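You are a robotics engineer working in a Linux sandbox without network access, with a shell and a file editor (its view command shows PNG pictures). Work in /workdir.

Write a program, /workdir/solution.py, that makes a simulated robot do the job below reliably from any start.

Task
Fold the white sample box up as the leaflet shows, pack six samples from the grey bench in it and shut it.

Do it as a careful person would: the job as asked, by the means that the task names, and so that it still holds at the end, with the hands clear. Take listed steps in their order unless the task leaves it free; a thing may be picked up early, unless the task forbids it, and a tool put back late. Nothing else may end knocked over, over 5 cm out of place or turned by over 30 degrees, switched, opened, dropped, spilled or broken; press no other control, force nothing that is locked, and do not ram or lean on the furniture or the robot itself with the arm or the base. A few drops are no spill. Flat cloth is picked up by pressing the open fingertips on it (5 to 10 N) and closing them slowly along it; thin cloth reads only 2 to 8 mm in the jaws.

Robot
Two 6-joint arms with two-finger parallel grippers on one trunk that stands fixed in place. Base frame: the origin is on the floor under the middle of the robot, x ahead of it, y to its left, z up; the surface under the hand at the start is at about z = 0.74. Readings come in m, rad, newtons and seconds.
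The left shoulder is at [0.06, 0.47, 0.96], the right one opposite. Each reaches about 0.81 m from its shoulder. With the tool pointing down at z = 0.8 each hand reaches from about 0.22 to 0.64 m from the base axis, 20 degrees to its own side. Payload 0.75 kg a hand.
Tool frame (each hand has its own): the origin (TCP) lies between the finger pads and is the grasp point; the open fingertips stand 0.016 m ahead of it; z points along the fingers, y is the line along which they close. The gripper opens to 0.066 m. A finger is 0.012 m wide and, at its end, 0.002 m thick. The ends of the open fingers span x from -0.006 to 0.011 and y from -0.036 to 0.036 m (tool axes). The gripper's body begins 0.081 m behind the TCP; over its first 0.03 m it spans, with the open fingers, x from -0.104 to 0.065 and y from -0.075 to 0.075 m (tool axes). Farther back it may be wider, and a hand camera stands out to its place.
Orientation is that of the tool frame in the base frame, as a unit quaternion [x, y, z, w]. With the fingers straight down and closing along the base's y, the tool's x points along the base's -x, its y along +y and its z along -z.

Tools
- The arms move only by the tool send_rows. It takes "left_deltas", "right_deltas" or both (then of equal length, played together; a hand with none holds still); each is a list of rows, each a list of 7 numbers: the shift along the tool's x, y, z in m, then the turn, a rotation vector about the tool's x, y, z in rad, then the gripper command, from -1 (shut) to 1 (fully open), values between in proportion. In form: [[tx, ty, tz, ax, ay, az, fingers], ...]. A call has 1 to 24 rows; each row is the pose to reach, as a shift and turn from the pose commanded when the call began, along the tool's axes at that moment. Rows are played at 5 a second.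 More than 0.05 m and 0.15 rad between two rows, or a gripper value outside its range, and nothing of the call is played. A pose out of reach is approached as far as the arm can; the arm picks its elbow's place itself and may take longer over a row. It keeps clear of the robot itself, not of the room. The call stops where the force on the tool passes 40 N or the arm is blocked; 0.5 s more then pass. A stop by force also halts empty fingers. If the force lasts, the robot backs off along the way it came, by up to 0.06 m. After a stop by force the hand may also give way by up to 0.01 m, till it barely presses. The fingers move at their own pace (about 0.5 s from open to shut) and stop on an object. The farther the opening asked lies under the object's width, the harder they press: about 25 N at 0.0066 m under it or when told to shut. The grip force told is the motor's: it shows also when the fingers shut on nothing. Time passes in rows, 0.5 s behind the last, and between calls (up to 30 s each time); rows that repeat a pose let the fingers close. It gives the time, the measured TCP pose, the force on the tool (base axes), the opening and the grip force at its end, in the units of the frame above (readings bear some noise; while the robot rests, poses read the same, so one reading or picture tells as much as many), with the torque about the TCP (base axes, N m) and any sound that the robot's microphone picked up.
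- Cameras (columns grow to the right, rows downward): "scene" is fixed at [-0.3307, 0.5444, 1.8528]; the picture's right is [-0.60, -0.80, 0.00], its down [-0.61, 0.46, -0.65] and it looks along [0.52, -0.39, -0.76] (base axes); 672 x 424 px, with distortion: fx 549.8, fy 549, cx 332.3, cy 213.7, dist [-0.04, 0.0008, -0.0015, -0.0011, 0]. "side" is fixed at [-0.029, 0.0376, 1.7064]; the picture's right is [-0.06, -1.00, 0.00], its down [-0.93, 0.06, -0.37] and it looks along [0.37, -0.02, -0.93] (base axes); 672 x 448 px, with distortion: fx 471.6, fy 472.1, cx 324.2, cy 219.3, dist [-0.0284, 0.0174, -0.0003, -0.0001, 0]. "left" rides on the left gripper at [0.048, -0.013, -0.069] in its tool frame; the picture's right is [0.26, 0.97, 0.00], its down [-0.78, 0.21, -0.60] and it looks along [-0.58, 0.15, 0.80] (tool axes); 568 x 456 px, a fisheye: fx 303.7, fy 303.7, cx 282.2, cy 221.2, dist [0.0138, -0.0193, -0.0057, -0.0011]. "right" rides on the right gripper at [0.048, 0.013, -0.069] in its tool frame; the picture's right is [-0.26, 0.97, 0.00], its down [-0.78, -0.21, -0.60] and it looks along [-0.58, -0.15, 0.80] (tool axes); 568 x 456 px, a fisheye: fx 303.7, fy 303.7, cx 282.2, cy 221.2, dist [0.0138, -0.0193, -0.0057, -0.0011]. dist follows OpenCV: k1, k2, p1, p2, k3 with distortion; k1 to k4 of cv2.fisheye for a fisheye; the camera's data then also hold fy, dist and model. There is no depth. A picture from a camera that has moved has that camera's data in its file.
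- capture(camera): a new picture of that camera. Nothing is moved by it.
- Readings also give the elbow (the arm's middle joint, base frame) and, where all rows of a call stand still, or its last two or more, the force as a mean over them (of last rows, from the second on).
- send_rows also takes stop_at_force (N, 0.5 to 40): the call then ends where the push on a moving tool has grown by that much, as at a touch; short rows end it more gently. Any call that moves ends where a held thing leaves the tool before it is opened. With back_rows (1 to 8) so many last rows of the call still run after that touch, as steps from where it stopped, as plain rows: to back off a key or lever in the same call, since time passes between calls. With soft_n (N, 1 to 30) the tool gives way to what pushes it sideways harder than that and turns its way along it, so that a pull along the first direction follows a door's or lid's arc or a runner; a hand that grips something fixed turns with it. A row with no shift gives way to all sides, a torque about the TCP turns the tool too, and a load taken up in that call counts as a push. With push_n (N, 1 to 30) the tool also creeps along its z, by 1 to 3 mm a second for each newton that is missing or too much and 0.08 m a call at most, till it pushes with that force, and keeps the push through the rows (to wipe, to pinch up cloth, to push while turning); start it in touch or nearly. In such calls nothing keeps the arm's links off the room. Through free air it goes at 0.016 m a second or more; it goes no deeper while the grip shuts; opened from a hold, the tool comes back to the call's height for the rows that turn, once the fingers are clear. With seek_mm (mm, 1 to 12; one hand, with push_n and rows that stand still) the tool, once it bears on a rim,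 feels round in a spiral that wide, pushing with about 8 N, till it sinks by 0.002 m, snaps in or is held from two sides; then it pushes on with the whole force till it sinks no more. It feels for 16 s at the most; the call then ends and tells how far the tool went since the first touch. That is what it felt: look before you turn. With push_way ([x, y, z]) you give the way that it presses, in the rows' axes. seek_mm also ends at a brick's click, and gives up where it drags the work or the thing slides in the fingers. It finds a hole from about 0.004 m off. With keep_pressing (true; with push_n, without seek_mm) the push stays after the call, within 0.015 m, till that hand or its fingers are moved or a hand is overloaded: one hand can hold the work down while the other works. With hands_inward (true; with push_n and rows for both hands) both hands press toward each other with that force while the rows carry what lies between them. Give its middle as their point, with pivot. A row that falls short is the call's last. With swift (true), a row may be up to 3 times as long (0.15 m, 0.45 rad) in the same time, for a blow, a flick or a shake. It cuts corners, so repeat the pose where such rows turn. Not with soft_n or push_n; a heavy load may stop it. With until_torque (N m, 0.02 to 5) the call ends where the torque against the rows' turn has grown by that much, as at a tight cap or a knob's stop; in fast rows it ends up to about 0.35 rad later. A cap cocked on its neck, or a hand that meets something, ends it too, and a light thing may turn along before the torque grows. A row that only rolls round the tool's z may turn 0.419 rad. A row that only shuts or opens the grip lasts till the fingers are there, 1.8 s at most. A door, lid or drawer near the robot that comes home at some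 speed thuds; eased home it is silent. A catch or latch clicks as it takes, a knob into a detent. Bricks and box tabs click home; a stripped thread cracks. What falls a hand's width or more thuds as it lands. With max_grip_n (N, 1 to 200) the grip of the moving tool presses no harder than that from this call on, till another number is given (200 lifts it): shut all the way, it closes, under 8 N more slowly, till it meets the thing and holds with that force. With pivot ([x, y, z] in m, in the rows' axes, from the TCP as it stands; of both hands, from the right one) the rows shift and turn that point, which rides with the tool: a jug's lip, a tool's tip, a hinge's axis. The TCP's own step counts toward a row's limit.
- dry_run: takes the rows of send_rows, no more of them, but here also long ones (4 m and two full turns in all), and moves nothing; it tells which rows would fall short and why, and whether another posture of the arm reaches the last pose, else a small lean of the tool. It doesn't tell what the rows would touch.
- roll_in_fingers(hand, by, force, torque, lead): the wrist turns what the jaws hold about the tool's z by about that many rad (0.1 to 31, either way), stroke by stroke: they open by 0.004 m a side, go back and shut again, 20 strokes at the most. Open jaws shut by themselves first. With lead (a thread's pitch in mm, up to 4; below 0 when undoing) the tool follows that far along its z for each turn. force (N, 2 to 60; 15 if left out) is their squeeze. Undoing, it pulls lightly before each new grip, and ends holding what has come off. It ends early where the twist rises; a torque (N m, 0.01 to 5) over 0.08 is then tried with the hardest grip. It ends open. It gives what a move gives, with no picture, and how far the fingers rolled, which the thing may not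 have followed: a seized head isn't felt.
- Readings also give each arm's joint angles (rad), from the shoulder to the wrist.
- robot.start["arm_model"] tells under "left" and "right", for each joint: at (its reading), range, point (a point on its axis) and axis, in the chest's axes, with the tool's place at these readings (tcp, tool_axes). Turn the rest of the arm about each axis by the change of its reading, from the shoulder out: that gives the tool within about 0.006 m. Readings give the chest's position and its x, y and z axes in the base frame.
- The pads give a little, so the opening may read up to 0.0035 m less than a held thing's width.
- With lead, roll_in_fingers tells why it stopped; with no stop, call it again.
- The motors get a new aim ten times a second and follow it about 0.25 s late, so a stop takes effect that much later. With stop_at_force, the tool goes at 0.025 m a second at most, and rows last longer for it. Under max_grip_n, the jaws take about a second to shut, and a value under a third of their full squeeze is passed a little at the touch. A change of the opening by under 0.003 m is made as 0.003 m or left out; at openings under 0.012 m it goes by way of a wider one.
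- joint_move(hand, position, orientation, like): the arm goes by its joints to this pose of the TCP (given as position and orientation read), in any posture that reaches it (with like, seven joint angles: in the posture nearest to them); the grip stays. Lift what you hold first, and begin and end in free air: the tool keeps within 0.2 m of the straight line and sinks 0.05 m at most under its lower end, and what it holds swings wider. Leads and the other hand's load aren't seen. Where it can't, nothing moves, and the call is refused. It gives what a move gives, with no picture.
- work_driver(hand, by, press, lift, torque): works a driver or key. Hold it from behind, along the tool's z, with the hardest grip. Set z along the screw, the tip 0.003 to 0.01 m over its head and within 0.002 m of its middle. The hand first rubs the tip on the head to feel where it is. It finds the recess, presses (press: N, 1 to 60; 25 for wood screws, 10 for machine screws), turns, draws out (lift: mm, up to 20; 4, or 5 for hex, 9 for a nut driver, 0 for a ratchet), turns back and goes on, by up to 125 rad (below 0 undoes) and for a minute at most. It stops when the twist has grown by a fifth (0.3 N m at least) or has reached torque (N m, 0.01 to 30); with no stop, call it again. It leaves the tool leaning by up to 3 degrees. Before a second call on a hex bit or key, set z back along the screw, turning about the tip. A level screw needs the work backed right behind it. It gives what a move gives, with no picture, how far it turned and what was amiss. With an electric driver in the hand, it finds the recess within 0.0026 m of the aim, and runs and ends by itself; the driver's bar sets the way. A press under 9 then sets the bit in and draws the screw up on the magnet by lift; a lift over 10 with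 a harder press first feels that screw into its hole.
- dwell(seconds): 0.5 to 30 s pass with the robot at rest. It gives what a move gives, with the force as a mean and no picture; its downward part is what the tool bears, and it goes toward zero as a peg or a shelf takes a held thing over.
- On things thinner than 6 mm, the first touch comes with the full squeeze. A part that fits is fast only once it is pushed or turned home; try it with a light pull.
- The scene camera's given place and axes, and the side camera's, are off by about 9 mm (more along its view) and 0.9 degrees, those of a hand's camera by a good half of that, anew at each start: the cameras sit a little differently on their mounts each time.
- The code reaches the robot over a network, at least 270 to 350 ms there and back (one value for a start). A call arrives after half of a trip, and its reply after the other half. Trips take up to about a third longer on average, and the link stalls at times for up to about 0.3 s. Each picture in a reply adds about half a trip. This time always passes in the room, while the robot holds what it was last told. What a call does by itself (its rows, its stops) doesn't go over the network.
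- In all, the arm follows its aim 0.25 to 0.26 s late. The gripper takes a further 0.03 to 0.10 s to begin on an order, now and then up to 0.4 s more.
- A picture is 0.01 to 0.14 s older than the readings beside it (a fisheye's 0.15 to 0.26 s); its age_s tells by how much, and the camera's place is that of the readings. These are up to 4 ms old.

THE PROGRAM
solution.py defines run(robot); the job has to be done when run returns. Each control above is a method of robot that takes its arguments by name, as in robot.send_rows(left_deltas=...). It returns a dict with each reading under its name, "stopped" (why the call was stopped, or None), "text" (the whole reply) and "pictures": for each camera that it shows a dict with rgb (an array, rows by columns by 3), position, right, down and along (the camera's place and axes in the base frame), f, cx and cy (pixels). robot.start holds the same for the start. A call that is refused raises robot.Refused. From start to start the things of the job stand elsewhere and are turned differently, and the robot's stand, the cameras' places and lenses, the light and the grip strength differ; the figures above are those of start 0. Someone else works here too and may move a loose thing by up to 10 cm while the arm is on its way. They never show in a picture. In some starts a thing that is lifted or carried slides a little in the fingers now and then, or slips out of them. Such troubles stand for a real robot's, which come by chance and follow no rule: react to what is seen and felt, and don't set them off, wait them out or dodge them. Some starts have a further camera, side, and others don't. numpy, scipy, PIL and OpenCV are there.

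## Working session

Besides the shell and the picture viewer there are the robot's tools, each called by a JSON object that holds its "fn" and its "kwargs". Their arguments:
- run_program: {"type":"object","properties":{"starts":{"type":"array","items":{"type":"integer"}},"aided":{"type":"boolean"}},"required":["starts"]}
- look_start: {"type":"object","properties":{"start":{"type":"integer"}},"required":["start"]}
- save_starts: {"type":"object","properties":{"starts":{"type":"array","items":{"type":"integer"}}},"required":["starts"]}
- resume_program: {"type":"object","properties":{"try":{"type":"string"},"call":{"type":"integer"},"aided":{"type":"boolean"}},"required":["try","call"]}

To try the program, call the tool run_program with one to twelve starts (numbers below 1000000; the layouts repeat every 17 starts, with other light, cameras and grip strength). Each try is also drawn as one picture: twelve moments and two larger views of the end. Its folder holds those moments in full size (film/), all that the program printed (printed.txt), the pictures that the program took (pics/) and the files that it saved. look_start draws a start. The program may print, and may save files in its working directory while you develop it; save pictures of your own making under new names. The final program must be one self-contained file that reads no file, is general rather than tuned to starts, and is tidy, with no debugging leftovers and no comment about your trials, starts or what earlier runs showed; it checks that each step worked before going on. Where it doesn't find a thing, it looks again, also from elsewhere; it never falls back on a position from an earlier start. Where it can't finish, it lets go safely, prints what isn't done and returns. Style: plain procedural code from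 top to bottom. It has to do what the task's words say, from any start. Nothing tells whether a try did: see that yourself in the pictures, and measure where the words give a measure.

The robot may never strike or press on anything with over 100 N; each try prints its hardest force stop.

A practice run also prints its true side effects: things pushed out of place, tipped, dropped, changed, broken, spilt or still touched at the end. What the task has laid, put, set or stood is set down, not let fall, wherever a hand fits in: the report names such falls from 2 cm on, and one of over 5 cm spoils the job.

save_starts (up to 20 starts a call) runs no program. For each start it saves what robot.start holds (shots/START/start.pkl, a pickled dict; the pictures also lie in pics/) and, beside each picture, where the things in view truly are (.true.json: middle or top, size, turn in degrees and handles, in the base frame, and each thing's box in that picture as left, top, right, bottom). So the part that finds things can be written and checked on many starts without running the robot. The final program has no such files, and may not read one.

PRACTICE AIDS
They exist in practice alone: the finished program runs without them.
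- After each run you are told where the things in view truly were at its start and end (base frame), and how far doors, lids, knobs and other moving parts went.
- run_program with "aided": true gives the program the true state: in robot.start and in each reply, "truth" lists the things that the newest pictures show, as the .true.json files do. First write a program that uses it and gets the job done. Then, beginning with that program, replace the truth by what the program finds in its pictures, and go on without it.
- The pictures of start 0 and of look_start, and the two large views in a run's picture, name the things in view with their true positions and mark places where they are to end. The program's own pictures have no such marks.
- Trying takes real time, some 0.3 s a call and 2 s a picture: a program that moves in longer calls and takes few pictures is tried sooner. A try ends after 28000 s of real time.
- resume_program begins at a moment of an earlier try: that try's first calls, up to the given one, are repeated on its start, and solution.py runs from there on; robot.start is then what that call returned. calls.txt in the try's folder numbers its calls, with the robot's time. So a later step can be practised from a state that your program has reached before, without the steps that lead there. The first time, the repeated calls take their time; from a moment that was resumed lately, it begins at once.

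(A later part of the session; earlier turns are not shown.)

```bash
cd /workdir; cat src/a_geom.py src/b_see.py
```

```text
"""Fold the sample box as its leaflet shows, pack the six samples in it and shut it."""
import re

import cv2
import numpy as np
from scipy import ndimage
from scipy.spatial.transform import Rotation

HANDS = ("left", "right")
BENCH = 0.74
CARD = 0.003
MM = 0.001
X, Y, Z = np.eye(3)
S = {}


class Setback(Exception):
    """A step did not go as planned."""


def expect(condition, trouble):
    if not condition:
        raise Setback(trouble)


# ---------------------------------------------------------------- frames

def turn(axis, degrees):
    return Rotation.from_rotvec(np.radians(degrees) * np.asarray(axis, float)).as_matrix()


def frame(R=np.eye(3), p=(0, 0, 0)):
    T = np.eye(4)
    T[:3, :3], T[:3, 3] = R, p
    return T


def inv(T):
    return frame(T[:3, :3].T, -T[:3, :3].T @ T[:3, 3])


def put(T, points):
    return np.asarray(points, float) @ T[:3, :3].T + T[:3, 3]


def unit(v):
    return np.asarray(v, float) / (np.linalg.norm(v, axis=-1, keepdims=True) + 1e-12)


def spin(v):
    return cv2.Rodrigues(np.array(v, float))[0]


def rotvec(R):
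    return Rotation.from_matrix(R).as_rotvec()


def small(e):
    """The frame of a rotation vector and a shift."""
    return frame(spin(e[:3]), e[3:])


def about(point, axis, degrees):
    R = turn(axis, degrees)
    return frame(R, point - R @ point)


def shifted(T, by):
    return frame(T[:3, :3], T[:3, 3] + by)


def blend(A, B, t):
    return frame(A[:3, :3] @ spin(t * rotvec(A[:3, :3].T @ B[:3, :3])), A[:3, 3] * (1 - t) + B[:3, 3] * t)


def twists(T):
    """The six motions of a frame about and along its own axes, as columns (turn, speed at the origin)."""
    axes = T[:3, :3].T
    return np.r_[np.c_[axes, np.cross(T[:3, 3], axes)], np.c_[0 * axes, axes]].T


# ---------------------------------------------------------------- arms

SIGN = {"left": np.array([-1, 1, 1, -1, 1, -1.0]), "right": np.ones(6)}
SHOULDER = {"left": np.array([0.06, 0.47, 0.96]), "right": np.array([0.06, -0.47, 0.96])}
LOW = np.array([-3.05, -1.81, 0.2, -3.05, -1.83, -3.05])
HIGH = np.array([3.05, 1.22, 3.1, 3.05, 2.19, 3.05])
FLANGE = frame([[0, 0, 1], [0, 1, 0], [-1, 0, 0]], [0.1998, 0, 0])
AXES = (Z, Y, Y, X, Y, X)
LINKS = (np.eye(4), frame(turn(Y, -90), [0.06, 0, 0.3]), frame(p=[0.3, 0, 0]), np.eye(4), np.eye(4), FLANGE)
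GIVE = np.array([0.012, 0.0038, 0.0044, 0.03, 0.02, 0.05])
TIP = np.array([0.0035, 0, 0.016])
JAW = 0.066


def chain(hand, q, errors=np.zeros(42)):
    """The frames before each joint and that of the tool; each carries six small errors."""
    T, frames = frame(p=SHOULDER[hand]), []
    for j, angle in enumerate(q * SIGN[hand]):
        T = T @ small(errors[6 * j:6 * j + 6])
        frames.append(T)
        T = T @ frame(spin(AXES[j] * angle)) @ LINKS[j]
    return frames + [T @ small(errors[36:42])]


def joints_for(hand, T, like=None):
    """Joint angles for a tool pose (the nearest stretch if out of reach); the wrist is turned as in `like`."""
    R = T[:3, :3] @ FLANGE[:3, :3].T
    w = T[:3, 3] - R[:, 0] * FLANGE[0, 3] - SHOULDER[hand]
    upper, crook = np.hypot(0.06, 0.3), np.arctan2(0.06, 0.3)
    d = np.clip(np.linalg.norm(w), 0.02, upper + 0.29999)
    waist = np.arctan2(w[1], w[0])
    lift = np.arctan2(np.hypot(w[0], w[1]), w[2]) - np.arccos((upper ** 2 + d * d - 0.09) / (2 * upper * d)) - crook
    elbow = np.pi - np.arccos((upper ** 2 + 0.09 - d * d) / (0.6 * upper)) + crook
    M = (spin(Z * waist) @ spin(Y * (lift + elbow - np.pi / 2))).T @ R
    roll, pitch, twist = np.arctan2(M[1, 0], -M[2, 0]), np.arccos(np.clip(M[0, 0], -1, 1)), np.arctan2(M[0, 1], M[0, 2])
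    q = np.array([waist, lift, elbow, roll, pitch, twist]) * SIGN[hand]
    flipped = q - np.pi * np.sign(q) * [0, 0, 0, 1, 0, 1] - 2 * q * [0, 0, 0, 0, 1, 0]
    return q if like is None or abs(q - like).sum() <= abs(flipped - like).sum() else flipped


def slack(q):
    """How far the joints are from their nearest limit, in rad."""
    return min((q - LOW).min(), (HIGH - q).min())


# balls (x, y, z, radius) that cover one finger and the rest of a hand, in the tool frame
FINGER_BALLS = np.array([(3.5 * (back < 30) + way * min(17, 2 + 0.2 * back), 0.8 + min(0.27 * back, 17), 16 - back, min(4.5 + 0.22 * back, 17))
                         for back in (2, 7, 13, 20, 28, 38, 50, 64, 78) for way in (-1, 0, 1)]) * MM
HAND_BALLS = np.array([(0, y, -90, 25) for y in (-56, -28, 0, 28, 56)] +
                      [(50, 0, -74, 22), (-45, 0, -105, 22), (-85, 0, -105, 27), (0, 0, -135, 40), (0, 0, -185, 40)]) * MM


def arm_balls(hand, q, opening):
    """Balls that cover an arm, in the base frame."""
    frames = chain(hand, q, S["x"][SLOT[hand]])
    finger = FINGER_BALLS + [0, opening / 2, 0, 0]
    balls = np.vstack([finger, finger * [1, -1, 1, 1], HAND_BALLS])
    links = np.vstack([np.linspace(frames[a][:3, 3], frames[b][:3, 3], 7) for a, b in ((1, 2), (2, 4))])
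    return np.r_[np.c_[put(frames[-1], balls[:, :3]), balls[:, 3]], np.c_[links, np.full(len(links), 0.042)]]


# ---------------------------------------------------------------- the box (mm, as it lies flat)

def mirrored(points):
    return [(-x, y) for x, y in points[::-1]]


def symmetric(points):
    return points + mirrored(points)


SIDE = [(96.5, -78.5), (141.4, -78.5), (141.4, 78.5), (96.5, 78.5)]
FRONT_EAR = [(99.5, -135.6), (130.1, -135.6), (139.5, -117.1), (139.5, -78.5), (99.5, -78.5)]
BACK_EAR = [(99.5, 78.5), (139.4, 78.5), (139.4, 111), (129.3, 130.8), (99.5, 130.8)]
WING = [(92.5, 133.9), (100.3, 136.7), (109.4, 143.6), (118.4, 155.4), (128.7, 174.6), (128.7, 258.4), (92.5, 272.5)]
# name: parent, a point of the crease, its axis, the outline
PANELS = {
    "base": (None, (0, 0), Z, symmetric([(96.5, -81.5), (96.5, 81.5)])),
    "left side": ("base", (-96.5, 0), Y, mirrored(SIDE)),
    "right side": ("base", (96.5, 0), -Y, SIDE),
    "left front ear": ("left side", (0, -78.5), -X, mirrored(FRONT_EAR)),
    "right front ear": ("right side", (0, -78.5), -X, FRONT_EAR),
    "left back ear": ("left side", (0, 78.5), X, mirrored(BACK_EAR)),
    "right back ear": ("right side", (0, 78.5), X, BACK_EAR),
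    "front wall": ("base", (0, -81.5), -X, symmetric([(97.5, -126.5), (97.5, -81.5)])),
    "wall top": ("front wall", (0, -126.5), -X, symmetric([(94, -133.5), (94, -126.5)])),
    "inner wall": ("wall top", (0, -133.5), -X, symmetric([(90.8, -175.5), (93.6, -133.5)])),
    "back wall": ("base", (0, 81.5), X, symmetric([(96.5, 81.5), (96.5, 126.5)])),
    "lid": ("back wall", (0, 126.5), X, symmetric([(92.5, 126.5), (92.5, 279.5)])),
    "left lid wing": ("lid", (-92.5, 0), Y, mirrored(WING)),
    "right lid wing": ("lid", (92.5, 0), -Y, WING),
    "lid flap": ("lid", (0, 279.5), X, symmetric([(87, 279.5), (75.4, 315.6)])),
}
NAMES = list(PANELS)
FOLDS = NAMES[1:]
SIDES, FRONT_EARS, BACK_EARS, FRONT, LID, WINGS = FOLDS[:2], FOLDS[2:4], FOLDS[4:6], FOLDS[6:9], FOLDS[9:11], FOLDS[11:13]


def crease(name):
    """A point of the crease and its axis, in the flat blank."""
    _, (x, y), axis, _ = PANELS[name]
    return np.array([x * MM, y * MM, CARD / 2]), axis


def panel_frames(base, angles):
    """Where each panel has carried the flat blank's frame; angles in degrees by name."""
    frames = {"base": base}
    for name in FOLDS:
        frames[name] = frames[PANELS[name][0]] @ about(*crease(name), angles[name])
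    return frames


def hangs_on(name, fold):
    return name is not None and (name == fold or hangs_on(PANELS[name][0], fold))


def rim_points():
    """Points along every panel's outline: panel, place, outward normal, and whether they lie on a crease."""
    rows = []
    for index, name in enumerate(NAMES):
        corners = np.array(PANELS[name][3]) * MM
        creases = [crease(n) for n in FOLDS if name in (n, PANELS[n][0])]
        for a, b in zip(corners, np.roll(corners, -1, 0)):
            length = np.linalg.norm(b - a)
            way = (b - a) / length
            for s in np.linspace(0.0025, length - 0.0025, int(length / 0.005)) if length > 0.008 else []:
                p = np.r_[a + way * s, CARD / 2]
                joined = any(np.linalg.norm(np.cross(p - c, axis)) < 1e-4 for c, axis in creases)
                if name == "inner wall" and p[1] < -0.175:
                    if min(abs(abs(p[0]) - 0.0345), abs(abs(p[0]) - 0.0705)) < 0.003:
                        continue
                    p[1] -= CARD * (0.0345 < abs(p[0]) < 0.0705)
                rows.append([index, *p, way[1], -way[0], 0, joined])
    rows = np.array(rows)
    return rows[:, 0].astype(int), rows[:, 1:4], rows[:, 4:7], rows[:, 7] > 0


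RIM_PANEL, RIM_PLACE, RIM_NORMAL, RIM_CREASE = rim_points()
CARRIES = np.array([[hangs_on(name, fold) for fold in FOLDS] for name in NAMES])


def first_hit(frames, eye, ways, skip=None):
    """For rays from the eye: the distance to the first panel met (inf if none) and its index."""
    best, which = np.full(len(ways), np.inf), np.full(len(ways), -1)
    for index, name in enumerate(NAMES):
        T = frames[name]
        o, d = put(inv(T), eye), ways @ T[:3, :3]
        t = (CARD / 2 - o[2]) / (d[:, 2] + 1e-12)
        at = o[:2] + t[:, None] * d[:, :2]
        corners = np.array(PANELS[name][3]) * MM
        edges = np.roll(corners, -1, 0) - corners
        inside = ((at[:, None, 1] - corners[:, 1]) * edges[:, 0] >= (at[:, None, 0] - corners[:, 0]) * edges[:, 1]).all(1)
        nearer = inside & (t > 0) & (t < best) & (skip != index)
        best[nearer], which[nearer] = t[nearer], index
    return best, which


# ---------------------------------------------------------------- cameras

def given_pose(pic):
    axes = np.array([pic["right"], pic["down"], pic["along"]]).T
    return frame(Rotation.from_matrix(axes).as_matrix(), pic["position"])


def project(pic, eye, points):
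    """Pixels of base-frame points; NaN outside the lens's field."""
    c, k = put(inv(eye), points), pic["dist"]
    r = np.hypot(c[..., 0], c[..., 1]) + 1e-12
    angle = np.arctan2(r, c[..., 2])
    if pic["model"] == "fisheye":
        scale = np.where(angle < 1.03, angle * np.polyval([k[3], k[2], k[1], k[0], 1], angle ** 2) / r, np.nan)
        x, y = c[..., 0] * scale, c[..., 1] * scale
    else:
        depth = np.where(angle < 0.95, c[..., 2], np.nan)
        a, b = c[..., 0] / depth, c[..., 1] / depth
        r2 = a * a + b * b
        scale = np.polyval([k[4], k[1], k[0], 1], r2)
        x = a * scale + 2 * k[2] * a * b + k[3] * (r2 + 2 * a * a)
        y = b * scale + k[2] * (r2 + 2 * b * b) + 2 * k[3] * a * b
    return np.stack([pic["f"] * x + pic["cx"], pic["fy"] * y + pic["cy"]], -1)


def pixel_slopes(pic, eye, points):
    """Pixels of points, and their change per metre along each base axis."""
    pixels = project(pic, eye, points)
    return pixels, np.stack([project(pic, eye, points + 1e-5 * a) - pixels for a in np.eye(3)], -1) / 1e-5


def sample(image, pixels):
    return ndimage.map_coordinates(image, np.nan_to_num(pixels[..., ::-1], nan=-9).T, order=1, cval=np.nan).T


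# ---------------------------------------------------------------- one estimate of arms, cameras and box

SLOT = {"left": slice(0, 48), "right": slice(48, 96), "scene": slice(96, 102), "side": slice(102, 108),
        "jitter": slice(108, 114), "box": slice(114, 120), "folds": slice(120, 134)}
FINGER_EDGES = np.array([[[8.7, 0.1, 16], [13.6, 10.5, -8.2]], [[-1.7, 0, 16], [6.6, 0.1, 16]],
                         [[-19.9, 5.3, -37.2], [-1.7, 0, 16]]]) * MM
FAINT = 0.045
SPAN = {name: (-75, 125) for name in FOLDS if "ear" in name}


def begin_estimate():
    arm = np.tile(np.r_[np.full(3, 0.006), np.full(3, 0.0012)], (8, 1))
    arm[:6, :3] += 0.04 * np.array(AXES)
    arm[0] += [0.008, 0.008, 0, 0.003, 0.003, 0.003]
    arm[7] = [0.008] * 3 + [0.0035] * 3
    fixed = [0.015] * 3 + [0.01] * 3
    spread = np.r_[arm.ravel(), arm.ravel(), fixed, fixed, np.zeros(6), 1e-4, 1e-4, 0.05, 0.02, 0.02, 1e-4, np.full(14, 0.002)]
    S["x"], S["P"] = np.zeros(len(spread)), np.diag(spread ** 2)


def loosen(index, spread):
    """Let some entries of the estimate have changed by about this much."""
    index = np.atleast_1d(np.arange(len(S["x"]))[index])
    S["P"][index, index] += np.square(spread)


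def fold_slot(name):
    return SLOT["folds"].start + FOLDS.index(name)


def box_pose(x=None):
    e = (S["x"] if x is None else x)[SLOT["box"]]
    return frame(spin(Z * e[2]) @ spin([e[0], e[1], 0]), e[3:] + BENCH * Z)


def fold_angles(x=None):
    return dict(zip(FOLDS, np.degrees((S["x"] if x is None else x)[SLOT["folds"]])))


def true_tool(hand, q):
    return chain(hand, q, S["x"][SLOT[hand]])[-1]


def eye_of(pic, x):
    """The camera's true pose, and how each entry of the estimate moves it."""
    name, motion = pic["camera"], np.zeros((6, len(x)))
    e = x[SLOT[name]]
    if name in HANDS:
        frames = chain(name, pic["joints"], e)
        frames.append(frames[-1] @ S["mount"][name] @ small(e[42:]))
    else:
        frames = [given_pose(pic) @ small(e)]
    motion[:, SLOT[name]] = np.hstack([twists(T) for T in frames])
    motion[:, SLOT["jitter"]] = twists(frames[-1])
    return frames[-1] @ small(x[SLOT["jitter"]]), motion


def prepare(name, pic):
    pic = dict(pic, camera=name, grey=cv2.GaussianBlur(pic["rgb"].min(2).astype(np.float32), (0, 0), 0.7))
    pic["white"] = np.percentile(pic["grey"], 98)
    if name in HANDS:
        pic["joints"] = joints_for(name, given_pose(pic) @ inv(S["mount"][name]), S["q"][name])
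        pic["width"] = S["reply"][name + "_width"]
    pic["balls"] = np.vstack([arm_balls(hand, S["q"][hand], S["reply"][hand + "_width"]) for hand in HANDS])
    return pic


def hidden(pic, eye, points):
    """Which points the robot's own arms hide from the eye."""
    centres, radii = pic["balls"][:, :3] - eye, pic["balls"][:, 3]
    outside = np.linalg.norm(centres, axis=1) > radii + 0.012
    centres, radii, sight = centres[outside], radii[outside], points - eye
    along = np.clip(unit(sight) @ centres.T, 0, np.linalg.norm(sight, axis=1)[:, None])
    return ((centres ** 2).sum(1) - 2 * along * (unit(sight) @ centres.T) + along ** 2 < radii ** 2).any(1)


def box_edges(pic, x):
    """Where white card ends in the picture, as the estimate x has it: against the bench, or at a brown cut face.

    Gives pixels, normals, their slopes by x, the panels, and the width of those that are thin lines on white."""
    eye, eye_motion = eye_of(pic, x)
    frames, origin = panel_frames(box_pose(x), fold_angles(x)), eye[:3, 3]
    T = np.array([frames[name] for name in NAMES])[RIM_PANEL]
    middle = np.einsum("nij,nj->ni", T[:, :3, :3], RIM_PLACE) + T[:, :3, 3]
    outward, face, sight = np.einsum("nij,nj->ni", T[:, :3, :3], RIM_NORMAL), T[:, :3, 2], middle - origin
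    face = face * -np.sign((face * sight).sum(1))[:, None]
    across = unit(np.cross(sight, np.cross(outward, face)))
    across *= np.sign((across * outward).sum(1))[:, None]
    distance = np.linalg.norm(sight, axis=1)
    pixel = distance / pic["f"]
    cut = np.maximum(0, -CARD * (face * across).sum(1)) * ~RIM_CREASE
    points = middle + np.where(RIM_CREASE[:, None], across, face) * CARD / 2
    inner, outer = (np.isfinite(first_hit(frames, origin, unit(points + across * by[:, None] - origin))[0])
                    for by in (-np.maximum(2.5 * pixel, 0.002), cut + 3 * pixel))
    line = inner & outer & (cut > 0.9 * pixel) & (cut < 3.5 * pixel)
    backward = outer & ~inner & (cut > 0)
    keep = line | backward | inner & (~outer | (cut >= 3.5 * pixel))
    keep &= first_hit(frames, origin, unit(sight), RIM_PANEL)[0] > distance - 0.005 * RIM_CREASE - 0.001
    points = points + across * (cut * (line / 2 + backward))[:, None]
    pixels, slopes = pixel_slopes(pic, eye, points)
    height, width = pic["grey"].shape
    keep &= (pixels > 4).all(1) & (pixels < [width - 5, height - 5]).all(1) & np.isfinite(slopes).all((1, 2)) & ~hidden(pic, origin, points)
    points, pixels, slopes, panel = points[keep], pixels[keep], slopes[keep], RIM_PANEL[keep]
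    along = np.einsum("nij,nj->ni", slopes, np.cross(outward, face)[keep])
    normals = unit(along[:, ::-1] * [1, -1])
    normals *= (np.sign(np.einsum("ni,nij,nj->n", normals, slopes, across[keep])) * np.where(backward[keep], -1, 1))[:, None]
    pull = np.einsum("ni,nij->nj", normals, slopes)
    wrench = np.c_[np.cross(points, pull), pull]
    J = -wrench @ eye_motion
    J[:, SLOT["box"]] = wrench @ np.c_[twists(frames["base"])[:, :3], twists(np.eye(4))[:, 3:]]
    for j, name in enumerate(FOLDS):
        point, axis = crease(name)
        axis = frames[name][:3, :3] @ axis
        J[:, fold_slot(name)] = wrench @ np.r_[axis, np.cross(put(frames[name], point), axis)] * CARRIES[panel, j]
    return pixels, normals, J, panel, (line * cut / pixel)[keep]


def finger_edges(pic, x):
    """The outline of a hand's own fingertips in its camera."""
    name = pic["camera"]
    eye = S["mount"][name] @ small(x[SLOT[name]][42:])
    points, ways = [], []
    for side in (-1, 1):
        for (a, b), count in zip(FINGER_EDGES if pic["width"] > 0.01 else FINGER_EDGES[:1], (12, 5, 12)):
            for t in np.linspace(0.15, 0.9, count):
                points.append((a + (b - a) * t + Y * pic["width"] / 2) * [1, side, 1])
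                ways.append((b - a) * [1, side, 1] * side)
    points = np.array(points)
    pixels, slopes = pixel_slopes(pic, eye, points)
    normals = unit(np.einsum("nij,nj->ni", slopes, ways)[:, ::-1] * [-1, 1])
    pull = np.einsum("ni,nij->nj", normals, slopes)
    J = np.zeros((len(points), len(x)))
    J[:, SLOT[name].stop - 6:SLOT[name].stop] = -np.c_[np.cross(points, pull), pull] @ twists(eye)
    return pixels, normals, J, np.full(len(points), -1), np.zeros(len(points))


def contrasts(pic, edges, reach):
    """Offsets along the edges' normals, and how much each place there looks like that edge."""
    pixels, normals, _, panel, line = edges
    offsets = np.arange(-reach - 0.5, reach + 0.6, 0.5)

    def level(shift):
        return sample(pic["grey"], pixels[:, None] + (offsets + np.reshape(shift, (-1, 1)))[..., None] * normals[:, None]) / pic["white"]

    inner, outer = level(-2.5), level(2.5)
    fits = np.where(panel[:, None] < 0, (outer < 0.4) & (inner > 1.6 * outer), (inner > 0.3) & (outer < 0.85 * inner))
    step = (level(-1) - level(1)) * fits
    dark = np.minimum(level(-line / 2 - 1.5), level(line / 2 + 1.5)) - level(0)
    return offsets, np.nan_to_num(np.where(line[:, None] > 0, dark, step))


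def nearest_edges(pic, edges, reach):
    """For each edge point the offset of its best match within reach, and that match's contrast."""
    offsets, contrast = contrasts(pic, edges, reach)
    peaks = np.where((contrast >= np.roll(contrast, 1, 1)) & (contrast > np.roll(contrast, -1, 1)), contrast, 0)
    peaks[:, [0, -1]] = 0
    k, i = (peaks * (1 - 0.6 * (offsets / reach) ** 2)).argmax(1).clip(1, len(offsets) - 2), np.arange(len(peaks))
    a, b, c = contrast[i, k - 1], contrast[i, k], contrast[i, k + 1]
    return offsets[k] + np.clip(0.25 * (a - c) / (a - 2 * b + c - 1e-9), -0.5, 0.5), peaks[i, k]


def fit(pic, model, reaches, guess, noise=0.8):
    """Match a model's edges with the picture, from coarse to fine. Gives the new estimate and what matched."""
    prior, P = S["x"].copy(), S["P"].copy()
    jitter = SLOT["jitter"]
    prior[jitter], P[jitter], P[:, jitter] = 0, 0, 0
    P[jitter, jitter] = np.diag(np.square([0.0015] * 3 + [0.0004] * 3))
    x = guess
    for reach in reaches:
        edges = model(pic, x)
        J, panel = edges[2:4]
        if len(J) < 8:
            return dict(x=prior, P=P, panel=panel, good=np.zeros(len(panel), bool))
        miss, contrast = nearest_edges(pic, edges, reach)
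        new = x
        for _ in range(4):
            weight = (contrast > FAINT) / (1 + ((miss - J @ (new - x)) / (reach / (2 if new is x else 5))) ** 2) / max(noise, reach / 5) ** 2
            gain = np.linalg.solve(np.eye(len(x)) + P @ (J.T * weight) @ J, P)
            new = prior + gain @ (J.T @ (weight * (miss + J @ (x - prior))))
        good = (contrast > FAINT) & (abs(miss - J @ (new - x)) < 1.2)
        x = new
    return dict(x=x, P=(gain + gain.T) / 2, panel=panel, good=good)


def best_guess(pic, x, without=(), tries=1500):
    """Among estimates drawn from the uncertainty around x, the one whose edges best lie on the picture's."""
    edges = box_edges(pic, x)
    keep = ~CARRIES[edges[3]][:, [FOLDS.index(name) for name in without]].any(1)
    if keep.sum() < 8:
        return x
    offsets, contrast = contrasts(pic, [part[keep] for part in edges], 60)
    values, vectors = np.linalg.eigh(S["P"])
    draws = np.random.default_rng(0).normal(size=(len(values), tries)) * np.linspace(0, 1.3, tries)
    J, best = edges[2][keep] @ vectors * np.sqrt(values.clip(0)), np.zeros(len(values))
    for scale, blur in ((1, 8), (0.6, 6), (0.35, 4), (0.2, 3), (0.1, 2)):
        near = ndimage.gaussian_filter1d(ndimage.maximum_filter1d(np.clip(contrast / FAINT - 0.7, 0, 2), blur, 1), blur / 2, 1)
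        steps = best[:, None] + draws * scale
        at = np.clip(np.round(2 * (J @ steps - offsets[0])), 0, len(offsets) - 1).astype(int)
        best = steps[:, (np.take_along_axis(near, at, 1).sum(0) - ((np.linalg.pinv(J, 0.01) @ J @ steps) ** 2).sum(0)).argmax()]
    return x + vectors * np.sqrt(values.clip(0)) @ np.linalg.pinv(J, 0.01) @ J @ best


def best_fold(pic, x, name):
    """The estimate x with this fold at the angle, out of all that it can have, that best explains the picture."""
    scores, trials = [], []
    for angle in np.arange(*SPAN.get(name, (-4, 125)), 3):
        trial = x.copy()
        trial[fold_slot(name)] = np.radians(angle)
        miss, contrast = nearest_edges(pic, box_edges(pic, trial), 4)
        scores.append((np.clip(contrast / FAINT - 0.7, 0, 1) * np.exp(-(miss / 3) ** 2) - 0.35).sum() - abs(angle - fold_angles(x)[name]) / 40)
        trials.append(trial)
    return trials[np.argmax(scores)]


def match_box(pic, unsure=()):
    """The estimate brought into line with a picture; the folds named may be at any angle."""
    x = best_guess(pic, S["x"], unsure)
    for name in unsure:
        x = best_fold(pic, x, name)
        S["x"][fold_slot(name)] = x[fold_slot(name)]
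        loosen(fold_slot(name), 0.05)
    return fit(pic, box_edges, (8, 5, 3, 3), x)


def accept(result):
    S["x"], S["P"] = result["x"], result["P"]
```

```bash
cd /workdir; cat src/bb_find.py src/c_move.py src/d_look.py src/h_run.py
```

```text
# ---------------------------------------------------------------- finding things

CELL = 0.002
GRID = np.stack(np.meshgrid(np.arange(0.05, 0.85, CELL), np.arange(-0.55, 0.75, CELL), indexing="ij"), -1)
SAMPLE = np.array([0.046, 0.056, 0.018])


def from_above(pic, image, height=0.0, coarse=1):
    """An image of this camera laid out on a level plane over the bench; zero where it isn't seen."""
    grid = GRID[::coarse, ::coarse]
    pixels = project(pic, eye_of(pic, S["x"])[0], np.dstack([grid, np.full(grid.shape[:2], BENCH + height)]))
    return cv2.remap(image.astype(np.float32), np.nan_to_num(pixels, nan=-9).astype(np.float32), None, cv2.INTER_LINEAR)


def search_box(pics, yaws):
    """Put the box where its shape covers most white and least grey in these pictures."""
    levels = [from_above(pic, np.interp(pic["grey"] / pic["white"], [0.15, 0.28, 0.5, 0.68], [0, -1, -1, 1]), coarse=3) for pic in pics]
    centre, best = box_pose()[:3, 3], (-np.inf,)
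    for yaw in yaws:
        frames, score = panel_frames(frame(turn(Z, yaw), centre), fold_angles()), 0
        for pic, level in zip(pics, levels):
            eye, shape = given_pose(pic)[:3, 3], np.zeros((141, 141), np.float32)
            for name in NAMES:
                corners = put(frames[name], np.c_[np.array(PANELS[name][3]) * MM, np.zeros(len(PANELS[name][3]))])
                shadow = eye + (corners - eye) * ((BENCH - eye[2]) / np.minimum(corners[:, 2:] - eye[2], -0.02))
                cv2.fillPoly(shape, [np.round((shadow - centre)[:, 1::-1] / (3 * CELL) + 70).astype(np.int32)], 1)
            ring = cv2.dilate(shape, np.ones((9, 9))) - shape
            score = score + cv2.filter2D(level, -1, shape - ring, borderType=cv2.BORDER_CONSTANT)
        score[GRID[::3, ::3, 0] > 0.63] = -np.inf
        cell = np.unravel_index(score.argmax(), score.shape)
        best = max(best, (score[cell], yaw, *GRID[::3, ::3][cell]))
    S["x"][SLOT["box"]] = [0, 0, np.radians(best[1]), best[2], best[3], 0]
    forget_box(0.015, 3)


def forget_box(shift, degrees):
    """The box may have slid and turned by about this much."""
    loosen(SLOT["box"], [0, 0, np.radians(degrees), shift, shift, 0])


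def wood_in(pic):
    """How much each pixel looks like wood rather than bench, card or robot, from 0 to 1."""
    colour = cv2.GaussianBlur(pic["rgb"].astype(np.float32), (0, 0), 0.8) + 8
    warmth = np.log(colour[..., 0] / colour[..., 2])
    lit = (pic["grey"] > 0.25 * pic["white"]) & (warmth < np.percentile(warmth, 70))
    return np.clip((warmth - np.median(warmth[lit]) - 0.2) / 0.2, 0, 1) * np.clip((colour[..., 0] - 26) / 8, 0, 1)


def samples_in(pic):
    """The labelled wooden blocks in a picture, as frames on the bench with x across their short side."""
    wood, area = wood_in(pic), np.s_[50:330, 30:400]
    top, foot = from_above(pic, wood, SAMPLE[2])[area], from_above(pic, wood)[area]
    bright = from_above(pic, pic["grey"], SAMPLE[2])[area]
    pale = np.clip((bright / (cv2.medianBlur(bright.astype(np.uint8), 61) + 10.0) - 0.9) / 0.5, 0, 1).astype(np.float32) * (1 - top)
    offsets = np.moveaxis(np.mgrid[-23:24, -23:24], 0, -1) * CELL
    best, yaws = np.zeros(top.shape), np.zeros(top.shape)
    for yaw in range(0, 360, 5):
        across, along = np.moveaxis(offsets @ turn(Z, yaw)[:2, :2], -1, 0)
        outside = np.maximum(abs(across) - SAMPLE[0] / 2, abs(along) - SAMPLE[1] / 2)
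        body, label, ring = (np.float32(mask / mask.sum()) for mask in (
            (outside < 0) & (along < 0.008), (abs(across) < 0.018) & (abs(along - 0.0165) < 0.006), (outside > 0) & (outside < 0.008)))
        score = cv2.filter2D(top, -1, body - 0.3 * label) - 1.3 * cv2.filter2D(np.minimum(top, foot), -1, ring)
        score *= np.sqrt(np.clip(cv2.filter2D(pale, -1, label - ring) / 0.6, 0, 1))
        yaws[score > best], best = yaw, np.maximum(best, score)
    best[(GRID[area][..., 0] > 0.64) & (GRID[area][..., 1] > -0.12)] = 0
    found = []
    while best.max() > 0.72:
        cell = np.unravel_index(best.argmax(), best.shape)
        found.append(frame(turn(Z, yaws[cell]), [*GRID[area][cell], BENCH]))
        best[np.linalg.norm(GRID[area] - GRID[area][cell], axis=2) < 0.052] = 0
    return found


# ---------------------------------------------------------------- moving

def joint_lags(hand, q):
    """How far each joint sags under the arm's weight, and how far its friction holds it back, in rad."""
    frames = chain(hand, q)
    points = np.array([frames[1][:3, 3], frames[2][:3, 3], frames[4][:3, 3], put(frames[6], [-0.015, 0, -0.1])])
    weights = np.array([4.0, 6.1, 6.9, 6.1])
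    load = np.zeros(6)
    for j, first in ((1, 0), (2, 1), (3, 3), (4, 3)):
        load[j] = np.cross(weights[first:] @ (points[first:] - frames[j][:3, 3]), -Z) @ frames[j][:3, :3] @ AXES[j] * SIGN[hand][j]
    return load * [0, 0.0026, 0.0025, 0.012, 0.012, 0], [0.0035, 0.003, 0.004, 0.002, 0.002, 0.005] + abs(load) * [0, 0.0013, 0.0013, 0, 0, 0]


def note(reply):
    S["reply"] = reply
    S["clicks"] += str(reply.get("heard")).count("click")
    for hand in HANDS:
        q = np.delete(reply[hand + "_joint angles"], 2)
        S["q"][hand] = joints_for(hand, frame(chain(hand, q)[-1][:3, :3], reply[hand + "_position"] + S["tcp_fix"][hand] @ chain(hand, q)[-1][:3, :3].T), q)
    return reply


def begin(robot):
    start = robot.start
    S.update(robot=robot, q={}, aim={}, goal={}, drag={}, strain={}, mount={}, tcp_fix={}, opening={}, pins={}, adrift=set(HANDS), clicks=0)
    begin_estimate()
    for hand in HANDS:
        model = start["arm_model"][hand]
        q = np.delete(model["at"], 2)
        T = chain(hand, q)[-1]
        S["mount"][hand] = inv(T) @ given_pose(start["pictures"][hand])
        S["tcp_fix"][hand] = (T[:3, 3] - model["tcp"] - start["chest position"]) @ T[:3, :3]
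        S["q"][hand], S["goal"][hand], S["opening"][hand] = q, q, JAW
        S["drag"][hand] = S["strain"][hand] = np.zeros(6)
    S["reply"] = start


def solve(hand, T, like):
    """The joint readings at which the tool truly is at T."""
    q = joints_for(hand, T, like)
    for _ in range(3):
        q = joints_for(hand, T @ inv(true_tool(hand, q)) @ chain(hand, q)[-1], q)
    return q


def where(hand):
    return true_tool(hand, S["q"][hand])


def meant(hand):
    return true_tool(hand, S["goal"][hand])


def told(hand, q):
    """The pose to command for joint angles q."""
    return chain(hand, q)[-1] @ frame(p=-S["tcp_fix"][hand])


def swing(hand, T):
    """Go to T by the joints, through free air. After this the commanded pose is known exactly."""
    q = solve(hand, T, S["goal"][hand])
    aim = told(hand, q - joint_lags(hand, q)[0])
    S["adrift"].discard(hand)
    note(S["robot"].joint_move(hand=hand, position=aim[:3, 3].tolist(), like=np.insert(q, 2, 0).tolist(),
                               orientation=Rotation.from_matrix(aim[:3, :3]).as_quat().tolist()))
    S["aim"][hand], S["goal"][hand], S["drag"][hand], S["strain"][hand] = aim, q, np.zeros(6), np.zeros(6)


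def between(A, B, step=0.025, degrees=6):
    count = int(max(np.linalg.norm(B[:3, 3] - A[:3, 3]) / step, np.degrees(np.linalg.norm(rotvec(A[:3, :3].T @ B[:3, :3]))) / degrees)) + 1
    return [blend(A, B, (k + 1) / count) for k in range(count)]


def row(T, opening=None, force=None, at=None):
    """One row: the tool's true pose, the jaws' opening, and a force that the hand is to exert at a point."""
    return T, opening, np.zeros(6) if force is None else np.r_[np.cross(put(T, TIP) if at is None else at, force), force]


def command(hand, T, opening, wrench):
    """The pose and grip to command for a row. It leads the joints' sag and friction, and the force asked for."""
    q = solve(hand, T, S["goal"][hand])
    strain = GIVE * SIGN[hand] * [wrench @ twists(F)[:, :3] @ axis for F, axis in zip(chain(hand, q), AXES)]
    S["drag"][hand] = np.clip(S["drag"][hand] + (q + strain - S["goal"][hand] - S["strain"][hand]) / 0.002, -1, 1)
    S["goal"][hand], S["strain"][hand] = q, strain
    S["opening"][hand] = S["opening"][hand] if opening is None else opening
    sag, friction = joint_lags(hand, q)
    return told(hand, q + strain - sag + 0.9 * friction * S["drag"][hand]), np.clip(2 * S["opening"][hand] / JAW - 1, -1, 1)


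BODY = np.array([(x, y, z) for z, xs, ys in ((-76, (-22, 22), (-75, 75)), (-69, (65,), (-25, 25)), (-85, (-104,), (-22, 22)))
                 for x in xs for y in ys]) * MM


def body_gap(T):
    """How far the hand's body keeps from the bench and from the robot's platform."""
    x, _, z = put(T, BODY).T
    return min((z - BENCH).min(), np.maximum(x - 0.18, z - 0.83).min())


def send(steps, **options):
    """Send the first of these steps, {hand: (pose, grip)}, as rows. Gives the reply and the step that each row leads to."""
    rows, leads, last = {hand: [] for hand in steps[0]}, [], dict(S["aim"])
    for k, step in enumerate(steps):
        parts = max(len(between(last[hand], aim, 0.048, 8.4)) for hand, (aim, _) in step.items())
        if len(leads) + parts > 24:
            break
        for hand, (aim, grip) in step.items():
            deltas = [inv(S["aim"][hand]) @ blend(last[hand], aim, (i + 1) / parts) for i in range(parts)]
            rows[hand] += [[*D[:3, 3].tolist(), *rotvec(D[:3, :3]).tolist(), float(grip)] for D in deltas]
            last[hand] = aim
        leads += [k] * parts
    expect(leads, "an arm would have to swing too far at once")
    reply = note(S["robot"].send_rows(**{hand + "_deltas": rows[hand] for hand in rows}, **options))
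    S["aim"] = last
    return reply, leads


def play(paths, **options):
    """Play rows, {hand: [row, ...]}, while a hand that pins keeps pressing."""
    expect(all(body_gap(T) > min(0.004, body_gap(meant(hand)) - 0.002) for hand in paths for T, _, _ in paths[hand]), "a hand would come too low")
    steps = [dict(S["pins"], **{hand: command(hand, *path[min(k, len(path) - 1)]) for hand, path in paths.items()})
             for k in range(max(len(path) for path in paths.values()))]
    while steps:
        reply, leads = send(steps, **options)
        done = leads[-1] + 1
        if reply["stopped"] or any("out of reach" in key for key in reply):
            for hand in HANDS if reply["stopped"] else paths:
                S["aim"][hand] = told(hand, S["q"][hand] - joint_lags(hand, S["q"][hand])[0])
                S["adrift"].add(hand)
            if "left the tool" not in str(reply["stopped"]):
                for hand in set(HANDS) - set(S["pins"]) | set(paths):
                    S["goal"][hand], S["strain"][hand] = S["q"][hand], np.zeros(6)
                raise Setback(reply["stopped"] or "a pose was out of reach")
            done = leads[max(0, int(re.search(r"row (\d+)", reply["text"]).group(1)) - 2)]
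        steps = steps[done:]


def stages(*stops, step=5):
    """Even steps through a list of tuples of numbers."""
    return [p for a, b in zip(stops, stops[1:]) for p in np.linspace(a, b, int(abs(np.subtract(b, a)).max() / step) + 2)[1:]]


def toward(hand, T, opening=None, step=0.01):
    """Rows that lead straight to T."""
    return [row(P, opening) for P in between(meant(hand), T, step)]


def move(hand, T, opening=None, step=0.02):
    play({hand: toward(hand, T, opening, step)})


def settle(hand, T, within=0.0008, tries=3):
    """Bring the fingertips to T against the joints' friction."""
    for _ in range(tries):
        if np.linalg.norm(put(where(hand), TIP) - put(T, TIP)) < within:
            break
        q = solve(hand, T, S["goal"][hand])
        miss = q - S["q"][hand]
        sag, friction = joint_lags(hand, q)
        lead = joints_for(hand, S["aim"][hand] @ frame(p=S["tcp_fix"][hand]), q) - S["q"][hand] + sag
        way = np.sign(miss) * (abs(miss) > 0.0008)
        lead = np.where(way == 0, lead, way * np.maximum(lead * way, 0.8 * friction))
        aim = told(hand, q - sag + lead)
        delta = inv(S["aim"][hand]) @ aim
        row = np.r_[delta[:3, 3], rotvec(delta[:3, :3]), np.clip(2 * S["opening"][hand] / JAW - 1, -1, 1)].tolist()
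        S["aim"][hand], S["goal"][hand], S["drag"][hand] = aim, q, np.clip(lead / friction, -1, 1)
        note(S["robot"].send_rows(**{hand + "_deltas": [row, row]}))


def picture(name):
    return prepare(name, S["robot"].capture(camera=name)["pictures"][name])


def pose_at(point, along, closing):
    """The tool pose with the middle of its fingertips at a point, its fingers and its jaws in these directions."""
    z = unit(along)
    y = unit(np.asarray(closing, float) - z * np.dot(closing, z))
    R = np.array([np.cross(y, z), y, z]).T
    return frame(R, point - R @ TIP)


def view_pose(hand, target, distance, along, closing):
    """The tool pose whose camera has the target a little above the middle of its picture."""
    R = pose_at(target, along, closing)[:3, :3]
    return frame(R, target - R @ (S["mount"][hand][:3, 3] + distance * unit(S["mount"][hand][:3, :3] @ [0, -0.25, 1])))


def finger_at(point, along, closing, opening):
    """The tool pose with the inner edge of one fingertip at a point; the other finger lies toward `closing`."""
    T = pose_at(point, along, closing)
    return shifted(T, T[:3, 1] * opening / 2)


def flipped(T, stalk):
    """The same grip, turned so that the side with the long camera stalk faces that way."""
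    if T[:3, 0] @ stalk <= 0:
        return T
    return pose_at(put(T, TIP), T[:3, 2], -T[:3, 1])


def travel(hand, T, opening=None, height=0.09):
    """Up, across by the joints with the fingertips at least this high, and down to T."""
    start = meant(hand)
    up, over = (shifted(P, Z * max(0, BENCH + height - put(P, TIP)[2])) for P in (start, T))
    a, b = solve(hand, up, S["goal"][hand]), solve(hand, over, None)
    across = [true_tool(hand, q) for q in np.linspace(a, b, 13)]
    count = max(len(between(P, Q, 0.04 / 12, 7.5 / 12)) for P, Q in zip(across, across[1:]))
    across = [true_tool(hand, q) for q in np.linspace(a, b, count + 1)[1:]]
    across = [shifted(P, Z * max(0, BENCH + height - put(P, TIP)[2])) for P in across]
    rows = [row(P) for P in between(start, up, 0.02)]
    if hand in S["adrift"]:
        play({hand: rows})
        swing(hand, up)
        rows = []
    play({hand: rows + [row(P, opening) for P in across + between(over, T, 0.02)]})


def own_side(hand):
    return np.sign(SHOULDER[hand][1])


def outward(hand, point):
    """The level direction from a hand's shoulder to a point."""
    return unit((point - SHOULDER[hand]) * [1, 1, 0])


def reach_slack(hand, T):
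    q = solve(hand, T, None)
    return slack(q) - 20 * np.linalg.norm(true_tool(hand, q)[:3, 3] - T[:3, 3])


def withdraw(hand):
    """Take a hand out of the way, over the lid if that stands up."""
    T = pose_at([0.33, 0.38 * own_side(hand), 0.98], -Z, Y)
    if len(between(meant(hand), T)) > 1 or hand in S["adrift"]:
        travel(hand, T, height=0.22 if hand == "left" and fold_angles()["back wall"] > 10 else 0.09)


def make_room(hand):
    """Withdraw the other hand, unless it holds the box."""
    for other in set(HANDS) - {hand} - set(S["pins"]):
        withdraw(other)


def keep_pressing(hand):
    """From now on this hand's last row is repeated in every call."""
    S["pins"][hand] = S["aim"][hand], 2 * S["opening"][hand] / JAW - 1


def let_go(hand, back=0.03):
    """Stop pressing, open the jaws and draw the fingers back the way they point."""
    pressed = S["pins"].pop(hand, None) and S["opening"][hand] > S["reply"][hand + "_width"] - 0.003
    T, loose = meant(hand), min(JAW, S["reply"][hand + "_width"] + 0.02)
    rows = [row(T)] * 2 + [row(T, loose)] * 3 * (not pressed)
    play({hand: rows + [row(P) for P in between(T, T @ frame(p=-Z * back), 0.012)]}, max_grip_n=200)


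# ---------------------------------------------------------------- looking at the box

def on_box(x, y, z=0):
    return put(box_pose(), np.array([x, y, z]) * MM)


def box_way(x, y, z=0):
    return box_pose()[:3, :3] @ unit([x, y, z])


def ray(out, degrees):
    """The direction that many degrees up and over from `out`."""
    return out * np.cos(np.radians(degrees)) + Z * np.sin(np.radians(degrees))


def angle_of(name):
    return fold_angles()[name]


def panel(name, changes=()):
    """The frame of a panel, with some folds at other angles."""
    return panel_frames(box_pose(), dict(fold_angles(), **dict(changes)))[name]


def on_panel(name, x, y, changes=()):
    """Where a point of the blank's underside (mm) is, and the direction in which its panel folds."""
    T = panel(name, changes)
    return put(T, [x * MM, y * MM, 0]), T[:3, 2]


def set_fold(name, degrees, spread):
    i = fold_slot(name)
    S["x"][i], S["P"][i], S["P"][:, i] = np.radians(degrees), 0, 0
    loosen(i, np.radians(spread))


def set_box(T, shift, degrees):
    S["x"][SLOT["box"]] = [0, 0, rotvec(T[:3, :3])[2], *T[:2, 3], 0]
    forget_box(shift, degrees)


def look(camera, unsure=()):
    """Take a picture and bring the estimate into line with it. The folds named may stand at any angle."""
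    pic = picture(camera)
    result = match_box(pic, unsure)
    good = result["good"]
    if good.sum() >= 25 and good.mean() > 0.35:
        accept(result)
    else:
        expect(len(good) < 80, "the box is not as I expected it")
    return pic


def inspect(hand, x, y, unsure=(), distance=0.23, height=0.09):
    """Look at this part of the box from above, as steeply as the arm's reach allows."""
    target = on_box(x, y, 20)
    out = outward(hand, target)
    poses = (view_pose(hand, target, distance, -Z + lean * out, np.cross(Z, out)) for lean in np.arange(-0.2, 1.5, 0.1))
    T = next((T for T in poses if reach_slack(hand, T) > 0.25), None)
    expect(T is not None, "the box is out of reach")
    make_room(hand)
    travel(hand, T, JAW, height)
    return look(hand, unsure)


def find_box():
    """Search the whole bench for the box."""
    search_box([picture(name) for name in S["robot"].start["pictures"]], range(-60, 61, 4))


def survey(again):
    """Find the blank, and learn from it where the hands and cameras truly are."""
    if not again:
        for hand in HANDS:
            pic = prepare(hand, S["robot"].start["pictures"][hand])
            accept(fit(pic, finger_edges, (20, 12, 6, 3, 3), S["x"], 1))
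            swing(hand, where(hand))
        withdraw("right")
        find_box()
    for target, along, closing in (((0, 0), (0, 0, -1), Y), ((0, 30), (0, -0.3, -1), X), ((-20, 20), (0.4, 0, -1), X + Y), ((0, 0), (0, -0.2, -1), Y - X)):
        travel("left", view_pose("left", on_box(*target), 0.21, along, closing))
        look("left")
    withdraw("left")
    for along, closing in (((0.3, 0.6, -1), Y - X), ((0.2, 0.7, -1), Y), ((0.3, 0.4, -1), 0.3 * Y - X)):
        T = view_pose("right", on_box(0, -110), 0.25, along, closing)
        while reach_slack("right", T) < 0.1:
            T = shifted(T, -0.02 * outward("right", T[:3, 3]))
        travel("right", T)
        look("right")


# ---------------------------------------------------------------- the job

# what is done, how, and the folds that a failed try may leave at any angle
STEPS = (("finding the blank", survey, []),
         ("putting the samples aside", clear_bench, []),
         ("starting the sides", start_sides, SIDES),
         ("folding the sides up", fold_sides, SIDES + FRONT_EARS + BACK_EARS),
         ("turning the front ears in", fold_front_ears, FRONT_EARS),
         ("rolling the front wall over", fold_front, FRONT + FRONT_EARS + FRONT),
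         ("turning the back ears in", fold_back_ears, BACK_EARS),
         ("raising the back wall", raise_lid, LID),
         ("bending the lid's flaps", bend_lid_flaps, LID + WINGS + ["lid flap"]),
         ("packing the samples", pack, []),
         ("shutting the lid", shut, LID + WINGS + ["lid flap"]))
TRIES = 4


def stand_back():
    """Put down what is held and take both hands away."""
    if holding() and "taken" in S:
        set_down(S["taken"], 0.07)
    for hand in sorted(HANDS, key=lambda hand: hand in S["pins"]):
        let_go(hand, 0.05 * (put(where(hand), TIP)[2] < BENCH + 0.2))
    for hand in HANDS:
        withdraw(hand)


def carry_out(step, folds):
    """Try a step till it works. After a setback, let go and see afresh how the box stands."""
    for again in range(TRIES):
        try:
            if again:
                stand_back()
                find_box()
                inspect("left", 0, 40, folds, 0.3, 0.2)
            step(again)
            return True
        except (Setback, S["robot"].Refused) as trouble:
            print("Setback:", trouble)
    return False


def run(robot):
    begin(robot)
    for number, (_, step, folds) in enumerate(STEPS):
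        if not carry_out(step, folds):
            print("Not done:", ", ".join(name for name, _, _ in STEPS[number:]))
            break
    else:
        print("The box is folded, packed and shut.")
    try:
        stand_back()
    except (Setback, robot.Refused) as trouble:
        print("The hands could not be taken away:", trouble)
```

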